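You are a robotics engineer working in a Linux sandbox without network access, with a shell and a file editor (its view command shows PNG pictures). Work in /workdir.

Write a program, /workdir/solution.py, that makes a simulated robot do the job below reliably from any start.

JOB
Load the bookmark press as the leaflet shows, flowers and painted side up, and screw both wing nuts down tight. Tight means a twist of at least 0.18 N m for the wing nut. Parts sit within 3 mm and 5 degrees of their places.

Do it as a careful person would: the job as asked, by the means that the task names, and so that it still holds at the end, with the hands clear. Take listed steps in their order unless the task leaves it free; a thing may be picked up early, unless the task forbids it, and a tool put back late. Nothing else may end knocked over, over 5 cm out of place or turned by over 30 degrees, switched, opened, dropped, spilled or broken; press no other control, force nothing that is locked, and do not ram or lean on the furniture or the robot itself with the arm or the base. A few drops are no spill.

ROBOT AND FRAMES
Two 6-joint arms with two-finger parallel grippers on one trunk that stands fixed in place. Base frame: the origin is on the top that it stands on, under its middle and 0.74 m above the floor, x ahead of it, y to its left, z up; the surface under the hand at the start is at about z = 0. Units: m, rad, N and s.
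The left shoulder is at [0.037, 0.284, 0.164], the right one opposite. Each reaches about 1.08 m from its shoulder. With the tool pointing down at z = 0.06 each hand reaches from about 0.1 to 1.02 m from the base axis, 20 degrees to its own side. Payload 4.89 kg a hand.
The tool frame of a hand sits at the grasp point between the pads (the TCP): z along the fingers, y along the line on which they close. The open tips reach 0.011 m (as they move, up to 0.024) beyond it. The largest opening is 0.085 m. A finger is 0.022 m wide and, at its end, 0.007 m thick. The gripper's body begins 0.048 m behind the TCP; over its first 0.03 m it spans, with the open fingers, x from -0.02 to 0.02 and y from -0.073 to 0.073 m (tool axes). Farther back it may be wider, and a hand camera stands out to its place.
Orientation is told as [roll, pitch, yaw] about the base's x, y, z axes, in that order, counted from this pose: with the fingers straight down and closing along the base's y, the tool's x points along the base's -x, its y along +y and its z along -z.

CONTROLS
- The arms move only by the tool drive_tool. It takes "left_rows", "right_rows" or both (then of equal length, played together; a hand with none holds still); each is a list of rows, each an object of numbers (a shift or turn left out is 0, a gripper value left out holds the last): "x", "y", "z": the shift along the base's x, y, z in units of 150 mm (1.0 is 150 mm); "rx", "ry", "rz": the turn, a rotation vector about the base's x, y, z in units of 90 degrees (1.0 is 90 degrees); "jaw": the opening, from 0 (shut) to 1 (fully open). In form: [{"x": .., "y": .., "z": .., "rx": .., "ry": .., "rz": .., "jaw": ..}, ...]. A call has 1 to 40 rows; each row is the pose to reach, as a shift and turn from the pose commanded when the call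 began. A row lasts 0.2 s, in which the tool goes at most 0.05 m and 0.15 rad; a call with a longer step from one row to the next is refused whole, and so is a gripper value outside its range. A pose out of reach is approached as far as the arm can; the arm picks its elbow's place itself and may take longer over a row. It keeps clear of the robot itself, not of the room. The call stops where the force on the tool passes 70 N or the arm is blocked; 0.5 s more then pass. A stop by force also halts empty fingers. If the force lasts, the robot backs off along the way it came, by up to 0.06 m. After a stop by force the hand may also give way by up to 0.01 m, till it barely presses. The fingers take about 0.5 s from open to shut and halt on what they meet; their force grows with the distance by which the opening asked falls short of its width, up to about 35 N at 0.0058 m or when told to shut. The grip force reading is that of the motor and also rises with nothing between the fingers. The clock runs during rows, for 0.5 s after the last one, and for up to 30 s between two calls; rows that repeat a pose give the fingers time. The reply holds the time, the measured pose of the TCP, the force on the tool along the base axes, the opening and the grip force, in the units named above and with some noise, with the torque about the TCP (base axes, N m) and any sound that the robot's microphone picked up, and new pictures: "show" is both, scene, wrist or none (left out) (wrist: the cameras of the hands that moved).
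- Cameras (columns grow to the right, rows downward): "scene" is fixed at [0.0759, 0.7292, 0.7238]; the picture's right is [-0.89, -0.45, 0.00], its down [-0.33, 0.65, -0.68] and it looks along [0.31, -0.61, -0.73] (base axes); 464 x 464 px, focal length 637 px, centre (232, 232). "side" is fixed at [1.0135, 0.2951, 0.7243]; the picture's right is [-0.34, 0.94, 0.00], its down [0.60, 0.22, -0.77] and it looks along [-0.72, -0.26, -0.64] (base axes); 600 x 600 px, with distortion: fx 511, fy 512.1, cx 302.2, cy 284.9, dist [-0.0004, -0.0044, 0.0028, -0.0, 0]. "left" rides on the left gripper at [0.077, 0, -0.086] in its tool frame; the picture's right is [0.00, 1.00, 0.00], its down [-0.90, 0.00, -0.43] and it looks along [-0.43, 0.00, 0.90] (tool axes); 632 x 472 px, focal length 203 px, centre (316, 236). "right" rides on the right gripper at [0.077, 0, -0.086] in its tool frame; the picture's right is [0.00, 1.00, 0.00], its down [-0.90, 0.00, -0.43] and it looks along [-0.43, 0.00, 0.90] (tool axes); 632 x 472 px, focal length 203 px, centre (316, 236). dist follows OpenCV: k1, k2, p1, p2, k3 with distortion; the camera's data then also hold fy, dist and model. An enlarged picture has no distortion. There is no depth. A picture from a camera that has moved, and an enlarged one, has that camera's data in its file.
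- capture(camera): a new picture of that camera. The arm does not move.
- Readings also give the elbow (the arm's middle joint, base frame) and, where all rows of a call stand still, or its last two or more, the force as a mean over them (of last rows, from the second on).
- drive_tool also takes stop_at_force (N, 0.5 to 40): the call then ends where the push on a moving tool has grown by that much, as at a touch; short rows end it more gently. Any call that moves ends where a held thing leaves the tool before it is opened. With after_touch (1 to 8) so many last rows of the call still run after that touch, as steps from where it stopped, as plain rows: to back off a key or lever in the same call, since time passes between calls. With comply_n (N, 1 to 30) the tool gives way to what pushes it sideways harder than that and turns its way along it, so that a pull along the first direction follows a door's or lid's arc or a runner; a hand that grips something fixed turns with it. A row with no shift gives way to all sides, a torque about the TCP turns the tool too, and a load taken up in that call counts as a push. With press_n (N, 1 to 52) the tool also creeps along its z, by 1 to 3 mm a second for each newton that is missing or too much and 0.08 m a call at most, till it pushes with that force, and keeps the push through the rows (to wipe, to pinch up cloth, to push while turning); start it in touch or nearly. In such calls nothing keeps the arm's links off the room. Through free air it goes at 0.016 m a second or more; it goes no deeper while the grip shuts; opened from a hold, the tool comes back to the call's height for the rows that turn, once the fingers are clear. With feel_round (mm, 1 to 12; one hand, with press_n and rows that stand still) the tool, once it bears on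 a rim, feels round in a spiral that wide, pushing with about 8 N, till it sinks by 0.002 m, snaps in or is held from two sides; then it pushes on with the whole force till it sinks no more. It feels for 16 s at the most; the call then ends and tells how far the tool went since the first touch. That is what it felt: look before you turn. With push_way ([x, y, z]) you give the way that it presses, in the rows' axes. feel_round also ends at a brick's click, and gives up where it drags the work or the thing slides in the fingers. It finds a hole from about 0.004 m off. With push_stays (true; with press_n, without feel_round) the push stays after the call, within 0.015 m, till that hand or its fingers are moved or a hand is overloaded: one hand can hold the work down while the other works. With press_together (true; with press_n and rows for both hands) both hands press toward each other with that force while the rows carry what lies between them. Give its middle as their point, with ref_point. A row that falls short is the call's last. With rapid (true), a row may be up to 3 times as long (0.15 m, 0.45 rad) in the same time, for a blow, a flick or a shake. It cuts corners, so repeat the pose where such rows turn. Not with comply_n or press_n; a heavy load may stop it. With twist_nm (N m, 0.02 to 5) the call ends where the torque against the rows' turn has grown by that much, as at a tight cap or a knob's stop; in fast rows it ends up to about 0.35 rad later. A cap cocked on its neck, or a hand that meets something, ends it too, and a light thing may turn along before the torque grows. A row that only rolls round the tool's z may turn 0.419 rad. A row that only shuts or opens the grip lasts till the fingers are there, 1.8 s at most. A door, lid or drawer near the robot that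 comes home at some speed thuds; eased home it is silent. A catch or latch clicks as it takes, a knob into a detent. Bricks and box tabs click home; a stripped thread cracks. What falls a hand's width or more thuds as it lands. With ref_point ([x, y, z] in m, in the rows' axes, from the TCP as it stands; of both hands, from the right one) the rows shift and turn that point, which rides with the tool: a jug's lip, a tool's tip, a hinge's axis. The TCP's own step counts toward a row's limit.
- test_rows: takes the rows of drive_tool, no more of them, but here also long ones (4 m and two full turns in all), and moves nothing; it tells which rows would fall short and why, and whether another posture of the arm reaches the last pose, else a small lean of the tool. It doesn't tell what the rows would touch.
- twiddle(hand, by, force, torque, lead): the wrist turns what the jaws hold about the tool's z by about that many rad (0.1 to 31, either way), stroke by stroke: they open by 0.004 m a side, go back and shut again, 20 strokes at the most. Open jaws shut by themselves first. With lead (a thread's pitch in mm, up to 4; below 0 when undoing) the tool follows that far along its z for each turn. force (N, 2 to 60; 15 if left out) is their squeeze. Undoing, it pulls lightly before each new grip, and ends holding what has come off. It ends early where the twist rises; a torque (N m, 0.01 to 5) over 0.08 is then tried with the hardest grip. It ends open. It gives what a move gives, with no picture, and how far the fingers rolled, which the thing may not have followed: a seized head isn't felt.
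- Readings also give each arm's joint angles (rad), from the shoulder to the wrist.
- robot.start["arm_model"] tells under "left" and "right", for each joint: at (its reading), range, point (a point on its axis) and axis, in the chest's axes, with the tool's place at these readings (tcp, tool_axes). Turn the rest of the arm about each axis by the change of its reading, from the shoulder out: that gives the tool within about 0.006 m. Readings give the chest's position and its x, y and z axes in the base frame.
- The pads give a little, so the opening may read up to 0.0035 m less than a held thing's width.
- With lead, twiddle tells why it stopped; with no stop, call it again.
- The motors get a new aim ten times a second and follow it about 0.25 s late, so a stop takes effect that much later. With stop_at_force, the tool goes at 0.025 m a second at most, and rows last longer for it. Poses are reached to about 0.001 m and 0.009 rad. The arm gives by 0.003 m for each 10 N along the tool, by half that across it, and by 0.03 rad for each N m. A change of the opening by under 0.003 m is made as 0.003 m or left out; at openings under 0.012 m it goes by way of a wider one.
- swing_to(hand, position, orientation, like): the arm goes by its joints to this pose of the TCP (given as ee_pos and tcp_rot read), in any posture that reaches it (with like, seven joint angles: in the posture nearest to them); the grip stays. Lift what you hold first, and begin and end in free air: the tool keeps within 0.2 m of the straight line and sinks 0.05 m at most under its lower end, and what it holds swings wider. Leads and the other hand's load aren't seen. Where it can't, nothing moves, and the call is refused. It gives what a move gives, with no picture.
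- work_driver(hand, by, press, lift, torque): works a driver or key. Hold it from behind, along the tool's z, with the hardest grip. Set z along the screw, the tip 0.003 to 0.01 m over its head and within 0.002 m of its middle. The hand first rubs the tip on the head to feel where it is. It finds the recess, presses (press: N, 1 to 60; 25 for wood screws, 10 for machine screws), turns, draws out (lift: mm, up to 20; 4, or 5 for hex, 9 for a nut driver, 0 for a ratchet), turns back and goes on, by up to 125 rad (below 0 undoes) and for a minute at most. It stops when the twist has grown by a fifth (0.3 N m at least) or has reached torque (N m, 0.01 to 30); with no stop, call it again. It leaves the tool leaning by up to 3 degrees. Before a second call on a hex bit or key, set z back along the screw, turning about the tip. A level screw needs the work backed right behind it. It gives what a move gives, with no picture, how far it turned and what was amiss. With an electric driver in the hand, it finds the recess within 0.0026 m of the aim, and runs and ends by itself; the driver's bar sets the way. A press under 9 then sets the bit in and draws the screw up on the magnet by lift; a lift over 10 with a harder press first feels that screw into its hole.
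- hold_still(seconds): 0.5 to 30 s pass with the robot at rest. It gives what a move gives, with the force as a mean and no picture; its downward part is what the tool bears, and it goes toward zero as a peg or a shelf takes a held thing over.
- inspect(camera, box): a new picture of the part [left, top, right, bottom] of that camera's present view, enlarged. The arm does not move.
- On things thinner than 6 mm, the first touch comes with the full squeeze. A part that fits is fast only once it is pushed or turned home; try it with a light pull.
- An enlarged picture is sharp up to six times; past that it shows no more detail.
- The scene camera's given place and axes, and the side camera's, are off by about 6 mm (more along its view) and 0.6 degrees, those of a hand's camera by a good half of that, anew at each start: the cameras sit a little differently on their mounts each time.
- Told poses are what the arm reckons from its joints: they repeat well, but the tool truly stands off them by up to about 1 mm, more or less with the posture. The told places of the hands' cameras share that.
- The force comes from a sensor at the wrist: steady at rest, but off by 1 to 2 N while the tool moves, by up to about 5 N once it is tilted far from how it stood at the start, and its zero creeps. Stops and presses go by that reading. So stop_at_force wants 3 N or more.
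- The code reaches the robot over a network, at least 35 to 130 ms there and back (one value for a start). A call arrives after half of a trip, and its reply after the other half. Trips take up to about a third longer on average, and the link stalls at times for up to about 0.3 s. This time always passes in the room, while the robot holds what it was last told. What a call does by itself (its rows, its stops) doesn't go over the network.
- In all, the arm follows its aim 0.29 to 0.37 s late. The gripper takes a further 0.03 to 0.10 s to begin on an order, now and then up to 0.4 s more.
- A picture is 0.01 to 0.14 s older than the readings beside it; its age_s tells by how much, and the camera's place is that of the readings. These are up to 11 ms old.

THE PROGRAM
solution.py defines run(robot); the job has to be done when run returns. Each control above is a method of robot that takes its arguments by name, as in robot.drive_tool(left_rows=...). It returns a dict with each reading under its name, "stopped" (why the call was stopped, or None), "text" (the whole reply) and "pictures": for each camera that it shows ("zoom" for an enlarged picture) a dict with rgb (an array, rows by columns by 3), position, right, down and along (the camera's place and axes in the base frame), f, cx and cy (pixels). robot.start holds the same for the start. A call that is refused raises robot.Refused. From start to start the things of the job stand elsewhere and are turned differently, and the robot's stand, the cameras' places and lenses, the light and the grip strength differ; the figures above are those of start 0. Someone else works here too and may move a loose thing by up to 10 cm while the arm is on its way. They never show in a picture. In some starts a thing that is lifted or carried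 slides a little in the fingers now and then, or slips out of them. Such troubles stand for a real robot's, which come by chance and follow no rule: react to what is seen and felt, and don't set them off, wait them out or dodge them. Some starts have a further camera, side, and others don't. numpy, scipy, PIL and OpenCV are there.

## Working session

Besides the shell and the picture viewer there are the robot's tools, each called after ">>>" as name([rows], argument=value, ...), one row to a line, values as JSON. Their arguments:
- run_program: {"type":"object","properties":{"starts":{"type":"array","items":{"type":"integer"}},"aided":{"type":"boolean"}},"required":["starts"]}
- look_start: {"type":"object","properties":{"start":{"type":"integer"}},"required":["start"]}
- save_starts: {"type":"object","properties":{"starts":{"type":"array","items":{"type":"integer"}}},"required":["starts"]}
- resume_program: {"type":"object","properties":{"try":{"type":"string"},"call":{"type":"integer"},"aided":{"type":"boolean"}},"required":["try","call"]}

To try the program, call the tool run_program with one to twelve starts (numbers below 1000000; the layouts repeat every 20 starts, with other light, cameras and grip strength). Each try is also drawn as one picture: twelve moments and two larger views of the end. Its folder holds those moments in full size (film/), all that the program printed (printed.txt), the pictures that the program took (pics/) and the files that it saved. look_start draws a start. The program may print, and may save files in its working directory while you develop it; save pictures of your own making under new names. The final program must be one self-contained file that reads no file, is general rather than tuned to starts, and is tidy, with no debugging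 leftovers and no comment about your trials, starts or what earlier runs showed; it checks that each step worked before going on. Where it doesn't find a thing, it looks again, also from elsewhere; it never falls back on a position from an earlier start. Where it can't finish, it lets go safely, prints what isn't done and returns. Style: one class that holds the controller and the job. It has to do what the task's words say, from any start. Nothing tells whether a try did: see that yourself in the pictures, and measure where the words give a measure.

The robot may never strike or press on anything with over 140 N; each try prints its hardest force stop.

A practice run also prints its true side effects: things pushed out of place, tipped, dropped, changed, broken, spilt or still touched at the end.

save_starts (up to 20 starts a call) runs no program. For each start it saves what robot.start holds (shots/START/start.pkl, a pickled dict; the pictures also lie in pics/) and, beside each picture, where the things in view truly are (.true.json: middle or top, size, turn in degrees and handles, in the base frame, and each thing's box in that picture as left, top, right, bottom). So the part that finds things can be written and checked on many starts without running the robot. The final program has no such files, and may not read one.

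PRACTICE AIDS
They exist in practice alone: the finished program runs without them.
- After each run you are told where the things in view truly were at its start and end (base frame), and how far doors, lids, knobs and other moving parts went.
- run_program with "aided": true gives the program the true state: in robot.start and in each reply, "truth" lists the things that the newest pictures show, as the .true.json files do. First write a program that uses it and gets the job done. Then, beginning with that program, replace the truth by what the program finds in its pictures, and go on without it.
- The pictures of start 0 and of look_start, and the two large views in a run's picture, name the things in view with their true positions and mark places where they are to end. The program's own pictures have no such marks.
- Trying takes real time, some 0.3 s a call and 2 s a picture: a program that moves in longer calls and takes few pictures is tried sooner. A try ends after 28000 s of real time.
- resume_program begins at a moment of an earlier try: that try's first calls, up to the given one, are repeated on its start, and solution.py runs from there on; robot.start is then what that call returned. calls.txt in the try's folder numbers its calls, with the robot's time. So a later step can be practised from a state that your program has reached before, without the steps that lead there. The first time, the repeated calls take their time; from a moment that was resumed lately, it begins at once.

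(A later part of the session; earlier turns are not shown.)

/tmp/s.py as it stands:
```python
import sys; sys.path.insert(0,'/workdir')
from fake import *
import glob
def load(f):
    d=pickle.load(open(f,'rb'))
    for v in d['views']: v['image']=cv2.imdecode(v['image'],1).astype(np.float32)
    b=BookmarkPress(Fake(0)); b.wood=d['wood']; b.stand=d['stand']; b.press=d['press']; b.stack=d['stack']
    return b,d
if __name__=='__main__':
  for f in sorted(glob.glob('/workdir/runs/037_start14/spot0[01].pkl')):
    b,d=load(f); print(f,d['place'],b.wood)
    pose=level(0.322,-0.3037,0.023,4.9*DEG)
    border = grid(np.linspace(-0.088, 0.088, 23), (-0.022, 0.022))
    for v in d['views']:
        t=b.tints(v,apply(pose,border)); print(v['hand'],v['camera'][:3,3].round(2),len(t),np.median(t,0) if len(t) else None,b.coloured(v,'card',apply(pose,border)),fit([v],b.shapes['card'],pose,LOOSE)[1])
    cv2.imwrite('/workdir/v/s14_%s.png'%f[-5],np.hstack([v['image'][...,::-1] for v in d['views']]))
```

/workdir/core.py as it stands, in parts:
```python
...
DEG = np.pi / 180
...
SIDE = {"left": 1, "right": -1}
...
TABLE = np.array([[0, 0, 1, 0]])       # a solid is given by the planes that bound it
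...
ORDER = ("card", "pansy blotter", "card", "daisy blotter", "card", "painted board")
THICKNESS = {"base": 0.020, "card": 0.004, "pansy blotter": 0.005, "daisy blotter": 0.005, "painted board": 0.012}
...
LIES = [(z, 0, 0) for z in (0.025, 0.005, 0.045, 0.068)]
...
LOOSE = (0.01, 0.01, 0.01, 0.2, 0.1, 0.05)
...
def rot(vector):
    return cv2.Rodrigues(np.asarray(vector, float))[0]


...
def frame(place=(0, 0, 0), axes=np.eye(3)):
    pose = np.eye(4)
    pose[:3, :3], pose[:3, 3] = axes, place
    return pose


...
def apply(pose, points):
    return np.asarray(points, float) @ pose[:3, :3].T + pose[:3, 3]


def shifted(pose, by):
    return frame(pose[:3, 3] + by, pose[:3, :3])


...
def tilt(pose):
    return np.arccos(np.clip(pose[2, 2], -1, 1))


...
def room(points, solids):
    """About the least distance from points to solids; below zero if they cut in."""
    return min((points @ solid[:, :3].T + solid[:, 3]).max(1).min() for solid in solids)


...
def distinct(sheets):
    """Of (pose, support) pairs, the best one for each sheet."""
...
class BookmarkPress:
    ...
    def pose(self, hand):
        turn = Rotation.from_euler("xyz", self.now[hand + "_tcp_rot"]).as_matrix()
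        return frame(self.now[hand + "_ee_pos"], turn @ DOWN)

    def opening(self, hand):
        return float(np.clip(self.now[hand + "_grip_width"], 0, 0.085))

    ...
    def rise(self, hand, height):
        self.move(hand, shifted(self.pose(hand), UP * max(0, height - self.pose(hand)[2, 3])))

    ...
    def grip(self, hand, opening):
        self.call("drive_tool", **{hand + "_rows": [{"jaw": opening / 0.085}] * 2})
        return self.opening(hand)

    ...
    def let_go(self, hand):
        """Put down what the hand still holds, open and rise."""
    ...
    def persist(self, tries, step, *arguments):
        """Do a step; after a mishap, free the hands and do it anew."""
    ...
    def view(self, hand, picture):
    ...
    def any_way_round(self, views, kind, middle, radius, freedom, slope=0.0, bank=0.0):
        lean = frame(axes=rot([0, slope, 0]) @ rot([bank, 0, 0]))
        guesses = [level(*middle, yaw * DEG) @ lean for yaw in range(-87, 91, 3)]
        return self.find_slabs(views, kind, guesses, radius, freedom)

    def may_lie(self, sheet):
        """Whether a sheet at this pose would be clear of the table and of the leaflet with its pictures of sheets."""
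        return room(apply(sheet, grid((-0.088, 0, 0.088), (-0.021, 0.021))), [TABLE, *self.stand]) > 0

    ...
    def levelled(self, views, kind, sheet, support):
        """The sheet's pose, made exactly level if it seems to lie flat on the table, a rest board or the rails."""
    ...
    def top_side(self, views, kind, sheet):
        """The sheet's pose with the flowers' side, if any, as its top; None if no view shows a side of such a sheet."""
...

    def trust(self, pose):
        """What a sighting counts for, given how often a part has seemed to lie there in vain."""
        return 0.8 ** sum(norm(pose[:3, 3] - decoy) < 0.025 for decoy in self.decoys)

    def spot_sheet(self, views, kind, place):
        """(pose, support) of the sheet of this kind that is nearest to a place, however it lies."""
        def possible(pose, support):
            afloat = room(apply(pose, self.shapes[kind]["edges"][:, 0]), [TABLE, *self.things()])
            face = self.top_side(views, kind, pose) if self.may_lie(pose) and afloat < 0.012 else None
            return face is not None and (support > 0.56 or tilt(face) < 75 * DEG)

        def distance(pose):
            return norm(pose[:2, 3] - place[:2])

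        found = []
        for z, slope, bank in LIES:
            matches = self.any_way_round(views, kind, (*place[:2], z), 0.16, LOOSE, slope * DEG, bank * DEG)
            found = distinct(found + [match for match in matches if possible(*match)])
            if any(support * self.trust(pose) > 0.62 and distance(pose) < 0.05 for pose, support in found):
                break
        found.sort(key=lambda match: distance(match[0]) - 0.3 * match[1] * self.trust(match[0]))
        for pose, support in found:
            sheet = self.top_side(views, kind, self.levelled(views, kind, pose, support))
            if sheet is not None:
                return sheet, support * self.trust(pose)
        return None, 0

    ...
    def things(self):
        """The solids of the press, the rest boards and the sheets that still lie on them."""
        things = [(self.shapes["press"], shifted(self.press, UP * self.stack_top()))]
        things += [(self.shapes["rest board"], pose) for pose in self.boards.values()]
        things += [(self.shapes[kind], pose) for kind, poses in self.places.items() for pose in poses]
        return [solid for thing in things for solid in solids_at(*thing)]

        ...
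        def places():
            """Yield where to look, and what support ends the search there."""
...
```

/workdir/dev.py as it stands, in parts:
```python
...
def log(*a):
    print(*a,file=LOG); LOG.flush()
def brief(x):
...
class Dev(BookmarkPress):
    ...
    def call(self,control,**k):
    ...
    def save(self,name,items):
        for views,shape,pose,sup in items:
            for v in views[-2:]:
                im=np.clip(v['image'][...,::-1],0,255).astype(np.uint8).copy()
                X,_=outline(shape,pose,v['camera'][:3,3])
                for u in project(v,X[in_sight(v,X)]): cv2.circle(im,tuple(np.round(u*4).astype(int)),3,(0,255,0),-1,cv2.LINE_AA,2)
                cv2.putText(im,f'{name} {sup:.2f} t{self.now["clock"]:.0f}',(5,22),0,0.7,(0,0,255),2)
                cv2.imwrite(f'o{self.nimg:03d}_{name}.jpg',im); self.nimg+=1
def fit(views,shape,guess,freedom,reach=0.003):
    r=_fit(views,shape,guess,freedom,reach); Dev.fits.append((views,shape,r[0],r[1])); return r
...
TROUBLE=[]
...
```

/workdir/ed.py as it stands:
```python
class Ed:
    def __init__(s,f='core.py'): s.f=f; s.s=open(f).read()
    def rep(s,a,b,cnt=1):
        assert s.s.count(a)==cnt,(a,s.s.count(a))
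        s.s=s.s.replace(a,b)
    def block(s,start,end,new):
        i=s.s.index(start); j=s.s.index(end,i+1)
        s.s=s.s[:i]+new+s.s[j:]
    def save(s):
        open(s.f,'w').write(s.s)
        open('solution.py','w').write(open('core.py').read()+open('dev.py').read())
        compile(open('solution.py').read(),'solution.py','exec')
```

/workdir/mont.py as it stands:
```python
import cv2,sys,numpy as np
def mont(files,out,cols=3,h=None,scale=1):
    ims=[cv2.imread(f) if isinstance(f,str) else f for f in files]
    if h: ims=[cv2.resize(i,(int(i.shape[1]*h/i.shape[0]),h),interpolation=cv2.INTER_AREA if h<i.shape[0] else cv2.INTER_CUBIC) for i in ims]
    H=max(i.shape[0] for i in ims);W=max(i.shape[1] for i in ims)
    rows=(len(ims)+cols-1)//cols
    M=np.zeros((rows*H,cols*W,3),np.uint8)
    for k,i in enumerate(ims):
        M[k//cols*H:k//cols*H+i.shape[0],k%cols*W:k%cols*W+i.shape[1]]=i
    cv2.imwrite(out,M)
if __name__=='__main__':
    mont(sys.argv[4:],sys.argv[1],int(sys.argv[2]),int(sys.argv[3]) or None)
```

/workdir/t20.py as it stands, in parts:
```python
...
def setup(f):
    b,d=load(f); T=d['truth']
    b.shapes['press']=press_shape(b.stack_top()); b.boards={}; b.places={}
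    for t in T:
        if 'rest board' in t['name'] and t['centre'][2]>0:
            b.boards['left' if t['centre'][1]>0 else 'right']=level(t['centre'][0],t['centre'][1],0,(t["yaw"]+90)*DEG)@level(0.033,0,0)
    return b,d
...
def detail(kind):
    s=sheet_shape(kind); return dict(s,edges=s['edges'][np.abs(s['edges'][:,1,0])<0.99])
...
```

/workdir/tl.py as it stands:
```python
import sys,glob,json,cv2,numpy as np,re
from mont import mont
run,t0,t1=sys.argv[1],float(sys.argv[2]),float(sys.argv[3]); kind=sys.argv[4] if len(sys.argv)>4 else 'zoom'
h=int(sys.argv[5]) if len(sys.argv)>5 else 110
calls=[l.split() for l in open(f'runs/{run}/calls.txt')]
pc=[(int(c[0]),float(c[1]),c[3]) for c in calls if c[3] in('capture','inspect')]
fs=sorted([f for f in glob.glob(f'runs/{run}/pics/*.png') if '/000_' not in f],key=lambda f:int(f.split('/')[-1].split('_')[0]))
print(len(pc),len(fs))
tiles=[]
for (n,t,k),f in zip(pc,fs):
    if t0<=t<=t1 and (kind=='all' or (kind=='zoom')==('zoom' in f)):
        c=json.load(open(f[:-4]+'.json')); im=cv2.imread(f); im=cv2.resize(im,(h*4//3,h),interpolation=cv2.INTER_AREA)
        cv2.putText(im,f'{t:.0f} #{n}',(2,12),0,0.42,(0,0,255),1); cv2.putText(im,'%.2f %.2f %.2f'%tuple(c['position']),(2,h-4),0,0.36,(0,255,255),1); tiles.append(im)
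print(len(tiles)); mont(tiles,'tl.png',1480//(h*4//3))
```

```bash
cd /workdir && ls runs/*/spot*.pkl | cut -d/ -f2 | cut -c1-3 | uniq -c | tr '\n' ';'; cat > t21.py <<'EOF'
import sys; sys.path.insert(0,'/tmp')
from t20 import *
import time,os
def sharpen(b,views,kind,sheet,support):
    eye=np.mean([v['camera'][:3,3] for v in views],0)
    for _ in range(3):
        starts=[shifted(sheet,(eye-sheet[:3,3])*n)@frame(axes=rot([bank*DEG,0,0])) for n in (-0.1,-0.05,0,0.05,0.1) for bank in (-8,0,8)]
        p,s=max((fit(views,b.shapes[kind],st,LOOSE,0.004) for st in starts),key=lambda r:r[1])
        if s<support+0.01: break
        sheet,support=p,s
    return sheet,support
files=sorted(glob.glob('runs/*/spot*.pkl'),reverse=True)[int(sys.argv[1])::2]
for f in files:
    out='cand/'+f[5:].replace('/','_')
    if os.path.exists(out): continue
    try:
        b,d=setup(f); kind=d['kind']; views=d['views']; place=d['place']; t=time.time()
        raw=[]
        for i,(z,slope,bank) in enumerate(LIES):
            for p,s in b.any_way_round(views,kind,(*place[:2],z),0.16,LOOSE,slope*DEG,bank*DEG): raw.append((i,p,s))
        t1=time.time()-t
        def feat(p,s):
            face=b.top_side(views,kind,p)
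            return dict(pose=p,s=s,sd=fit(views,detail(kind),p,(1e-5,)*6,0.001)[1],afloat=room(apply(p,b.shapes[kind]['edges'][:,0]),[TABLE,*b.things()]),may=b.may_lie(p),face=None if face is None else tilt(face),lev=b.top_side(views,kind,b.levelled(views,kind,p,s)))
        C=[]
        for i,p,s in raw:
            c=feat(p,s); c['i']=i
            if c['may'] and c['face'] is not None: c['sharp']=feat(*sharpen(b,views,kind,p,s))
            C.append(c)
        pickle.dump(dict(C=C,kind=kind,place=place,truth=d['truth'],found=d['found'],t=(t1,time.time()-t),press=b.press),open(out,'wb'))
    except Exception as e: print(f,repr(e),flush=True)
EOF
mkdir -p cand; export OMP_NUM_THREADS=1 OPENBLAS_NUM_THREADS=1; (nohup python3 t21.py 0 > t21a.log 2>&1 &); (nohup python3 t21.py 1 > t21b.log 2>&1 &); sleep 560; ls cand | wc -l; cat t21a.log t21b.log | head
```

```text
     40 027;     34 028;     34 029;      2 030;      1 033;      2 035;      4 037;      2 038;      1 039;      2 040;     13 041;     23 042;     11 043;      3 044;      2 046;      1 048;     12 053;      8 057;53
```

```bash
cd /workdir && cat > t22.py <<'EOF'
import sys; sys.path.insert(0,'/tmp')
from t20 import *
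def err(p,d):
    best=(9,9)
    for t in d['truth']:
        if d['kind'].split()[0] in t['name'] and 'rest' not in t['name']:
            c=apply(p,[0,0,-THICKNESS[d['kind']]/2]); tt=min(t['tilt'],180-t['tilt']); tp=min(tilt(p)/DEG,180-tilt(p)/DEG)
            best=min(best,(norm(c-t['centre']),abs(tt-tp)))
    return best
def good(p,d):
    e=err(p,d); return e[0]<0.004 and e[1]<5
if __name__=='__main__':
    G=[];B=[]
    for f in sorted(glob.glob('cand/*')):
        d=pickle.load(open(f,'rb'))
        for c in d['C']:
            if 'sharp' in c:
                s=c['sharp']; e=err(s['pose'],d)
                if s['face'] is None or not s['may'] or s['afloat']>0.012: continue
                (G if good(s['pose'],d) else B).append((d['kind']=='card',s['s'],s['sd'],s['afloat']*1000,e[0]*1000,e[1],f[5:]))
    for name,L in (('good',G),('bad',B)):
        for card in (True,False):
            A=np.array([l[1:4] for l in L if l[0]==card])
            if len(A): print(name,'card' if card else 'other',len(A),'\n',np.percentile(A,[0,2,10,50,90,98,100],axis=0).T.round(2))
EOF
sleep 500; python3 t22.py; ls cand | wc -l
```

```text
good card 78 
 [[ 0.5   0.53  0.57  0.66  0.71  0.72  0.72]
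 [ 0.48  0.53  0.64  0.77  0.8   0.83  0.84]
 [-2.17 -1.92 -1.33 -0.04  0.32  0.51  0.55]]
good other 240 
 [[ 0.47  0.49  0.52  0.75  0.86  0.89  0.89]
 [ 0.32  0.38  0.44  0.73  0.89  0.91  0.92]
 [-3.57 -3.53 -1.77  0.04  0.81  1.99  4.18]]
bad card 12 
 [[ 0.47  0.47  0.47  0.48  0.54  0.55  0.56]
 [ 0.19  0.19  0.21  0.27  0.37  0.5   0.54]
 [-9.69 -9.67 -9.61 -0.57  4.6   5.55  5.81]]
bad other 81 
 [[ 0.46  0.46  0.48  0.56  0.74  0.74  0.74]
 [ 0.15  0.16  0.22  0.34  0.51  0.58  0.6 ]
 [-9.68 -9.6  -8.16 -1.63  4.21  9.86 10.73]]
102
```

```bash
cd /workdir && cat > t23.py <<'EOF'
import sys; sys.path.insert(0,'/tmp')
from t22 import *
def select(d,new,least=0.0):
    place=d['place']; dist=lambda p: norm(p[:2,3]-place[:2]); found=[]; L={}
    for i in range(len(LIES)):
        m=[]
        for c in d['C']:
            if c['i']!=i: continue
            if new and 'sharp' in c and (c['s']+c['sd'])/2<0.62: c=c['sharp']
            s=(c['s']+c['sd'])/2 if new else c['s']
            ok=c['may'] and c['afloat']<0.012 and c['face'] is not None and (s>0.56 or c['face']<75*DEG)
            if new: ok=ok and c['afloat']>-0.005 and s>least
            if ok: m.append((c['pose'],s)); L[id(c['pose'])]=c['lev']
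        found=distinct(found+m)
        if any(s>0.62 and dist(p)<0.05 for p,s in found): break
    found.sort(key=lambda m: dist(m[0])-0.3*m[1])
    for p,s in found:
        if L[id(p)] is not None: return L[id(p)],s
    return None,0
from collections import Counter
cnt=Counter()
for f in sorted(glob.glob('cand/*')):
    d=pickle.load(open(f,'rb')); R=[select(d,False),select(d,True,0.4)]
    tags=['none' if p is None else 'good' if good(p,d) else 'near' if err(p,d)[0]<0.008 and err(p,d)[1]<12 else 'BAD' for p,s in R]
    cnt[tuple(tags)]+=1
    if tags[0]!=tags[1] or 'BAD' in tags or (tags[1]=='good' and R[1][1]<0.47): print(f[5:-4],d['kind'][:5],*[f'{t} {s:.2f}'+('' if p is None else ' e%d/%d'%(err(p,d)[0]*1000,err(p,d)[1])) for t,(p,s) in zip(tags,R)],sep=' | ')
print(cnt)
EOF
sleep 540; ls cand | wc -l; python3 t23.py; cat t21a.log t21b.log | head -5
```

```text
156
027_start8_spot06 | pansy | good 0.71 e0/0 | none 0.00
027_start8_spot08 | pansy | good 0.69 e0/0 | none 0.00
029_start12_spot05 | card | near 0.51 e6/4 | good 0.61 e0/0
029_start12_spot07 | card | good 0.47 e0/0 | none 0.00
029_start12_spot09 | card | good 0.52 e1/0 | none 0.00
041_start215_spot01 | pansy | good 0.65 e0/0 | near 0.59 e6/6
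041_start215_spot02 | pansy | good 0.69 e0/0 | none 0.00
041_start215_spot05 | pansy | good 0.67 e0/0 | BAD 0.58 e12/7
041_start215_spot06 | pansy | good 0.70 e0/0 | none 0.00
041_start215_spot09 | pansy | good 0.66 e0/0 | none 0.00
041_start215_spot10 | pansy | good 0.69 e0/0 | BAD 0.43 e205/26
043_start5_spot01 | pansy | near 0.73 e3/10 | good 0.59 e1/0
046_start215_spot00 | pansy | good 0.64 e0/0 | near 0.60 e5/5
053_start511_spot00 | card | near 0.47 e5/11 | none 0.00
053_start511_spot01 | card | near 0.47 e5/10 | none 0.00
053_start514_spot01 | card | near 0.51 e4/3 | good 0.68 e1/0
057_start612_spot00 | card | BAD 0.51 e14/41 | good 0.70 e1/0
057_start612_spot01 | card | BAD 0.50 e14/41 | good 0.69 e1/0
057_start612_spot02 | card | BAD 0.51 e18/39 | good 0.71 e1/0
057_start612_spot05 | card | near 0.53 e1/6 | good 0.69 e0/0
057_start612_spot06 | card | BAD 0.54 e16/42 | good 0.77 e0/0
057_start612_spot07 | card | BAD 0.49 e289/26 | BAD 0.54 e293/25
Counter({('good', 'good'): 90, ('none', 'none'): 44, ('good', 'none'): 7, ('near', 'good'): 4, ('BAD', 'good'): 4, ('good', 'near'): 2, ('good', 'BAD'): 2, ('near', 'none'): 2, ('BAD', 'BAD'): 1})
```

```bash
cd /workdir && sed -i "s/ and c\['afloat'\]>-0.005 and s>least/ and s>least/; s/select(d,True,0.4)/select(d,True,0.0)/" t23.py && sleep 240; python3 t23.py; python3 - <<'EOF'
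import sys; sys.path.insert(0,'/workdir')
from t22 import *
for n in '057_start612_spot07 029_start12_spot07 053_start511_spot00 041_start215_spot02'.split():
    d=pickle.load(open(f'cand/{n}.pkl','rb')); print(n,[ (t['centre'],t['tilt']) for t in d['truth'] if d['kind'].split()[0] in t['name'] and 'rest' not in t['name']],np.round(d['t']))
    for c in d['C'][:6]:
        if 'sharp' in c:
            print('  ',c['i'],*[f"{br(k['pose'])} s{k['s']:.2f} sd{k['sd']:.2f} a{k['afloat']*1000:.0f} f{k['face'] is not None} |" for k in (c,c['sharp'])])
EOF
```

```text
029_start12_spot05 | card | near 0.51 e6/4 | good 0.61 e0/0
029_start12_spot07 | card | good 0.47 e0/0 | none 0.00
029_start12_spot09 | card | good 0.52 e1/0 | none 0.00
041_start215_spot01 | pansy | good 0.65 e0/0 | near 0.59 e6/6
041_start215_spot02 | pansy | good 0.69 e0/0 | none 0.00
041_start215_spot05 | pansy | good 0.67 e0/0 | BAD 0.58 e12/7
041_start215_spot06 | pansy | good 0.70 e0/0 | none 0.00
041_start215_spot09 | pansy | good 0.66 e0/0 | none 0.00
041_start215_spot10 | pansy | good 0.69 e0/0 | BAD 0.43 e205/26
043_start5_spot01 | pansy | near 0.73 e3/10 | good 0.59 e1/0
046_start215_spot00 | pansy | good 0.64 e0/0 | near 0.60 e5/5
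053_start514_spot01 | card | near 0.51 e4/3 | good 0.68 e1/0
057_start612_spot00 | card | BAD 0.51 e14/41 | good 0.70 e1/0
057_start612_spot01 | card | BAD 0.50 e14/41 | good 0.69 e1/0
057_start612_spot02 | card | BAD 0.51 e18/39 | good 0.71 e1/0
057_start612_spot05 | card | near 0.53 e1/6 | good 0.69 e0/0
057_start612_spot06 | card | BAD 0.54 e16/42 | good 0.77 e0/0
057_start612_spot07 | card | BAD 0.49 e289/26 | BAD 0.54 e293/25
Counter({('good', 'good'): 112, ('none', 'none'): 44, ('good', 'none'): 5, ('near', 'good'): 4, ('BAD', 'good'): 4, ('good', 'near'): 2, ('good', 'BAD'): 2, ('near', 'near'): 2, ('BAD', 'BAD'): 1})
057_start612_spot07 [([0.362, 0.029, 0.031], 0), ([0.362, 0.03, 0.022], 0), ([0.37, 0.032, 0.06], 46)] [15. 16.]
   26 [370, 322, 49] h-78 t72 s0.49 sd0.43 a2 fTrue | [368, 326, 53] h-78 t72 s0.54 sd0.54 a6 fTrue |
029_start12_spot07 [([0.347, 0.245, 0.021], 0), ([0.46, 0.043, 0.002], 0), ([0.329, 0.327, 0.021], 0)] [19. 20.]
   1 [459, 43, 7] h-86 t2 s0.47 sd0.49 a-0 fTrue | [462, 44, -1] h-86 t3 s0.50 sd0.46 a-11 fTrue |
   9 [458, 43, 10] h-86 t4 s0.46 sd0.49 a-0 fTrue | [462, 44, -1] h-86 t3 s0.49 sd0.47 a-11 fTrue |
053_start511_spot00 [([0.329, -0.004, 0.031], 0), ([0.328, -0.004, 0.022], 0), ([0.329, -0.006, 0.054], 8)] [22. 23.]
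   9 [328, -7, 19] h37 t11 s0.47 sd0.28 a-9 fTrue | [328, -7, 19] h37 t11 s0.47 sd0.28 a-9 fTrue |
041_start215_spot02 [([0.281, 0.006, 0.052], 90)] [17. 19.]
   29 [476, -55, 54] h89 t40 s0.52 sd0.27 a27 fTrue | [481, -52, 45] h88 t63 s0.63 sd0.25 a17 fTrue |
   30 [284, -5, 29] h31 t93 s0.52 sd0.30 a-4 fTrue | [285, 2, 52] h31 t83 s0.54 sd0.32 a-0 fTrue |
   31 [274, -7, 39] h31 t91 s0.55 sd0.33 a-9 fTrue | [274, -7, 39] h31 t91 s0.55 sd0.33 a-9 fTrue |
```

```bash
cd /workdir && python3 - <<'EOF'
s=open('t23.py').read()
s=s.replace("if new and 'sharp' in c and (c['s']+c['sd'])/2<0.62: c=c['sharp']","if new and 'sharp' in c and c['s']<0.62 and c['sharp']['s']>c['s']+0.04 and c['sharp']['may']: c=c['sharp']")
s=s.replace("s=(c['s']+c['sd'])/2 if new else c['s']","s=c['s']")
s=s.replace("c['face']<75*DEG","c['face']<(65 if new else 75)*DEG")
open('t23.py','w').write(s)
EOF
sleep 100; ls cand | wc -l; python3 t23.py
```

```text
185
027_start10_spot00 | pansy | near 0.63 e1/5 | good 0.76 e1/0
029_start12_spot05 | card | near 0.51 e6/4 | good 0.57 e0/0
029_start12_spot07 | card | good 0.47 e0/0 | good 0.47 e0/0
053_start514_spot01 | card | near 0.51 e4/3 | good 0.68 e1/0
057_start612_spot00 | card | BAD 0.51 e14/41 | good 0.64 e1/0
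057_start612_spot01 | card | BAD 0.50 e14/41 | good 0.62 e1/0
057_start612_spot02 | card | BAD 0.51 e18/39 | good 0.65 e1/0
057_start612_spot05 | card | near 0.53 e1/6 | good 0.66 e0/0
057_start612_spot06 | card | BAD 0.54 e16/42 | good 0.69 e0/0
057_start612_spot07 | card | BAD 0.49 e289/26 | none 0.00
Counter({('good', 'good'): 129, ('none', 'none'): 44, ('near', 'good'): 4, ('BAD', 'good'): 4, ('near', 'near'): 3, ('BAD', 'none'): 1})
```

```bash
cd /workdir && pkill -f t21.py; cat > e1.py <<'EOF'
from ed import Ed
e=Ed()
e.rep('''    def trust(self, pose):
''','''    def sharpened(self, views, kind, sheet, support):
        """Better a faint sighting by trying it nearer, farther and banked, which its long edges hardly tell apart."""
        eye, best = np.mean([view["camera"][:3, 3] for view in views], 0), (sheet, support)
        for _ in range(3 if support < 0.62 else 0):
            starts = [shifted(best[0], nearer * (eye - best[0][:3, 3])) @ frame(axes=rot([bank * DEG, 0, 0]))
                      for nearer in (-0.1, -0.05, 0, 0.05, 0.1) for bank in (-8, 0, 8)]
            better = max((fit(views, self.shapes[kind], start, LOOSE, 0.004) for start in starts), key=lambda f: f[1])
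            if better[1] < best[1] + 0.01:
                break
            best = better
        return best if best[1] > support + 0.04 and self.may_lie(best[0]) else (sheet, support)

    def trust(self, pose):
''')
e.rep('''tilt(face) < 75 * DEG)''','''tilt(face) < 65 * DEG)''')
e.rep('''            found = distinct(found + [match for match in matches if possible(*match)])
            if any(support * self.trust''','''            matches = [self.sharpened(views, kind, *match) for match in matches if self.may_lie(match[0])]
            found = distinct(found + [match for match in matches if possible(*match)])
            if any(support * self.trust''')
e.rep('''            face = self.top_side(views, kind, pose) if self.may_lie(pose) and afloat < 0.012 else None
''','''            face = self.top_side(views, kind, pose) if afloat < 0.012 else None
''')
e.save()
e=Ed('dev.py'); e.rep('NTRY=3','NTRY=8'); e.save()
EOF
python3 e1.py; awk 'length>120' core.py
```

```text
(no output)
```

>>> resume_program(try="054_start612", call=263, aided=true)

```text
start 612: the program ran to its end; ended at 418 s after 57 calls; force stops 0; side effects: none; picture: runs/058_start612/film.png
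truly, at the start (base frame, m): bookmark press base middle [0.363, 0.03, 0.031], turned -86.0 degrees; corrugated card middle [0.347, 0.245, 0.021], turned 12.0 degrees; pansy blotter middle [0.388, -0.319, 0.022], turned 0.0 degrees; corrugated card middle [0.388, -0.235, 0.021], turned 0.0 degrees; daisy blotter middle [0.312, 0.409, 0.022], turned 12.0 degrees; corrugated card middle [0.329, 0.327, 0.021], turned 12.0 degrees; painted press board middle [0.388, -0.151, 0.025], turned 0.0 degrees; wing nut middle [0.256, 0.118, 0.007], turned 113.0 degrees; wing nut middle [0.194, -0.157, 0.007], turned 83.0 degrees; bookmark press leaflet middle [0.609, 0.078, 0.133], turned -89.0 degrees; card rest board middle [0.297, 0.32, 0.01], turned -78.0 degrees; bud vase middle [0.85, 0.0, 0.067], turned 0.0 degrees; blotter rest board middle [0.355, -0.235, 0.01], turned -90.0 degrees; brush washer cord middle [0.863, 0.195, 0.009]; pencil sharpener crank middle [0.937, -0.21, 0.119], turned to -0.0 degrees (shut 0.0, open 360.0)
truly, at the end (base frame, m): bookmark press base middle [0.36, 0.029, 0.031], turned -87.0 degrees; corrugated card middle [0.359, 0.029, 0.031], turned -87.0 degrees; pansy blotter middle [0.36, 0.03, 0.026], turned -87.0 degrees; corrugated card middle [0.359, 0.029, 0.022], turned -87.0 degrees; daisy blotter middle [0.359, 0.029, 0.035], turned -87.0 degrees; corrugated card middle [0.359, 0.029, 0.04], turned -87.0 degrees; painted press board middle [0.388, -0.151, 0.025], turned 0.0 degrees; wing nut middle [0.256, 0.118, 0.007], turned 113.0 degrees; wing nut middle [0.194, -0.157, 0.007], turned 83.0 degrees; bookmark press leaflet middle [0.609, 0.078, 0.133], turned -89.0 degrees; blotter rest board middle [0.355, -0.235, 0.01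], turned -90.0 degrees; card rest board middle [0.297, 0.32, 0.01], turned -78.0 degrees
truly, parts that move: pencil sharpener crank turns from 0 (shut) to 360 (open) degrees: -0 at the start, -0 to -0 on the way, -0 at the end
DONE
```

```bash
cd /workdir && cut -c1-170 runs/058_start612/log.txt | grep -v "TINT\|TRUTH" | head -50; python3 tl.py 054_start614 0 2000 zoom 60 >/dev/null; awk '{print $4}' runs/054_start614/calls.txt | sort | uniq -c; awk '{b=int($2/100); if($4=="test_rows") n[b]++} END{for(i=0;i<17;i++) printf "%d:%d ",i*100,n[i]}' runs/054_start614/calls.txt
```

```text
 348.1 lay card
   349.9 find_sheet card
     -> find_slabs card (([361.6 22.2 41.0 h-85.8 t9.3] 0.4622)) [0.46, 0.46, 0.46, 0.45] 
     -> find_slabs card (([378.7 36.7 26.4 h-86.2 t39.0] 0.4672)) [0.54, 0.53, 0.51, 0.5] 
     spot [370.3 32.0 62.2 h-86.6 t46.1] 0.64
   -> find_sheet  [370.3 32.0 62.2 h-86.6 t46.1]  
   357.3 take_sheet card [370.3 32.0 62.2 h-86.6 t46.1]
     -> find_slabs card (([370.5 32.1 62.4 h-86.6 t46.0] 0.6984)) [0.7] 
     . 382.8 {'stop_at_force': 3}  [0.3794, 0.0245, 0.0703] -1.517 F [3.9, -1.7, 0.2] Mz -0.21 w 0.0644 []
     HOLD 0.056 20.2 3.4
   -> take_sheet  (left [8.1 -0.6 13.2 h179.8 t179.7])  
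   387.4 slip_on left card [8.1 -0.6 13.2 h179.8 t179.7]
     -> see_held_sheet  [8.2 -0.1 15.0 h-179.8 t177.4] [0.75, 0.74, 0.72, 0.58] 
     -> see_bolt  [0.3551 0.1064 0.063 ] [0.7, 0.31] 
     -> see_bolt  None [0.17] 
     -> see_press  True [0.54, 0.54, 0.54, 0.3] [358.8 29.0 0.0 h-87.1 t0.0]
     -> see_held_sheet  [8.1 -0.1 15.0 h-179.8 t177.4] [0.74, 0.72] 
     -> see_bolt  [0.3552 0.1068 0.063 ] [0.7, 0.7, 0.56] 
     -> see_bolt  [ 0.3632 -0.0492  0.063 ] [0.7, 0.68, 0.58] 
     -> see_held_sheet  [8.1 -0.2 14.9 h-179.9 t177.2] [0.67, 0.64] 
     . 411.9 {'stop_at_force': 4}  [0.3601, 0.0205, 0.0736] -1.518 F [0.2, -0.3, -0.8] Mz -0.01 w 0.056 []
     . 414.0 {'stop_at_force': 6}  [0.36, 0.0216, 0.0616] -1.518 F [0.4, -0.3, -1.5] Mz 0.01 w 0.056 []
     -> see_bolt  [0.3552 0.1069 0.063 ] [0.65, 0.65] 
     -> see_bolt  [0.3552 0.1068 0.063 ] [0.66, 0.66, 0.28] 
     -> see_bolt  [ 0.363  -0.0491  0.063 ] [0.56, 0.55, 0.46] 
   -> seated  True  
mount {'left': [73.5, -4.1, -81.0], 'right': [77.3, -2.9, -89.1]} boards ['[296.8 319.4 -0.0 h11.9 t0.0]', '[354.6 -234.9 -0.0 h-0.1 t0.0]'] leaflet [510.0 82.0 0.0 h0.0 
    164 capture
    609 drive_tool
    123 inspect
    466 test_rows
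0:18 100:11 200:11 300:13 400:16 500:16 600:10 700:2 800:12 900:166 1000:67 1100:66 1200:18 1300:23 1400:6 1500:3 1600:8 
```

```bash
cd /workdir && cp core.py v/core_058.py && cat > e1.py <<'EOF'
from ed import Ed
import re
s=open('dev.py').read()
s=re.sub(r"STOCK612=.*?SCENARIO=redo612\n","""def dropper(d,want,span,plan):
    rng=np.random.default_rng(int(abs(d.now['left_ee_pos'][0]*1e4+d.robot.start['pictures']['left']['rgb'].sum()))%100000)
    st={'left':0,'at':None}
    follow,hold=d.follow,d.take_hold
    def th(hand,part,widths,rests):
        st['at']=int(rng.integers(*span)) if st['left']>0 and want(widths) else None
        return hold(hand,part,widths,rests)
    def fo(hand,path,**o):
        if st['at'] is not None and hand in d.load and not o and len(path)<38:
            if st['at']<len(path):
                k=st['at']; st['at']=None; st['left']-=1
                rows=d.rows(d.pose(hand),path[:k+2]); rows[k]['jaw']=min(1,(d.opening(hand)+0.006)/0.085)
                d.call('drive_tool',**{hand+'_rows':rows}); d.grip(hand,d.opening(hand)+0.003); log('DROP',d.now['clock'],brief(path[k])); raise RuntimeError('DROP')
            st['at']-=len(path)
        return follow(hand,path,**o)
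    d.follow,d.take_hold=fo,th
    plan(st,rng)
def sheetdrops(d):
    def plan(st,rng):
        for hand in SIDE: d.rise(hand,0.34)
        d.persist(3,d.take_stock); out=[]
        try:
            for kind in ORDER:
                d.last_place=None; st['left']=1; n=len(TROUBLE)
                if d.places[kind]:
                    d.free_rails.insert(0,d.places[kind].pop()); d.last_place=d.free_rails[0][:3,3]
                d.persist(12,d.lay,kind); out.append(len(TROUBLE)-n)
        except RuntimeError as e: out.append('FAILED '+str(e))
        for hand in SIDE: d.let_go(hand)
        print(out); del TROUBLE[:]
    dropper(d,lambda w:w[0]>0.04,(2,30),plan)
SCENARIO=sheetdrops
""",s,flags=re.S)
open('dev.py','w').write(s)
Ed().save()
EOF
python3 e1.py; python3 -c "import ast;ast.parse(open('solution.py').read())"
```

```text
(no output)
```

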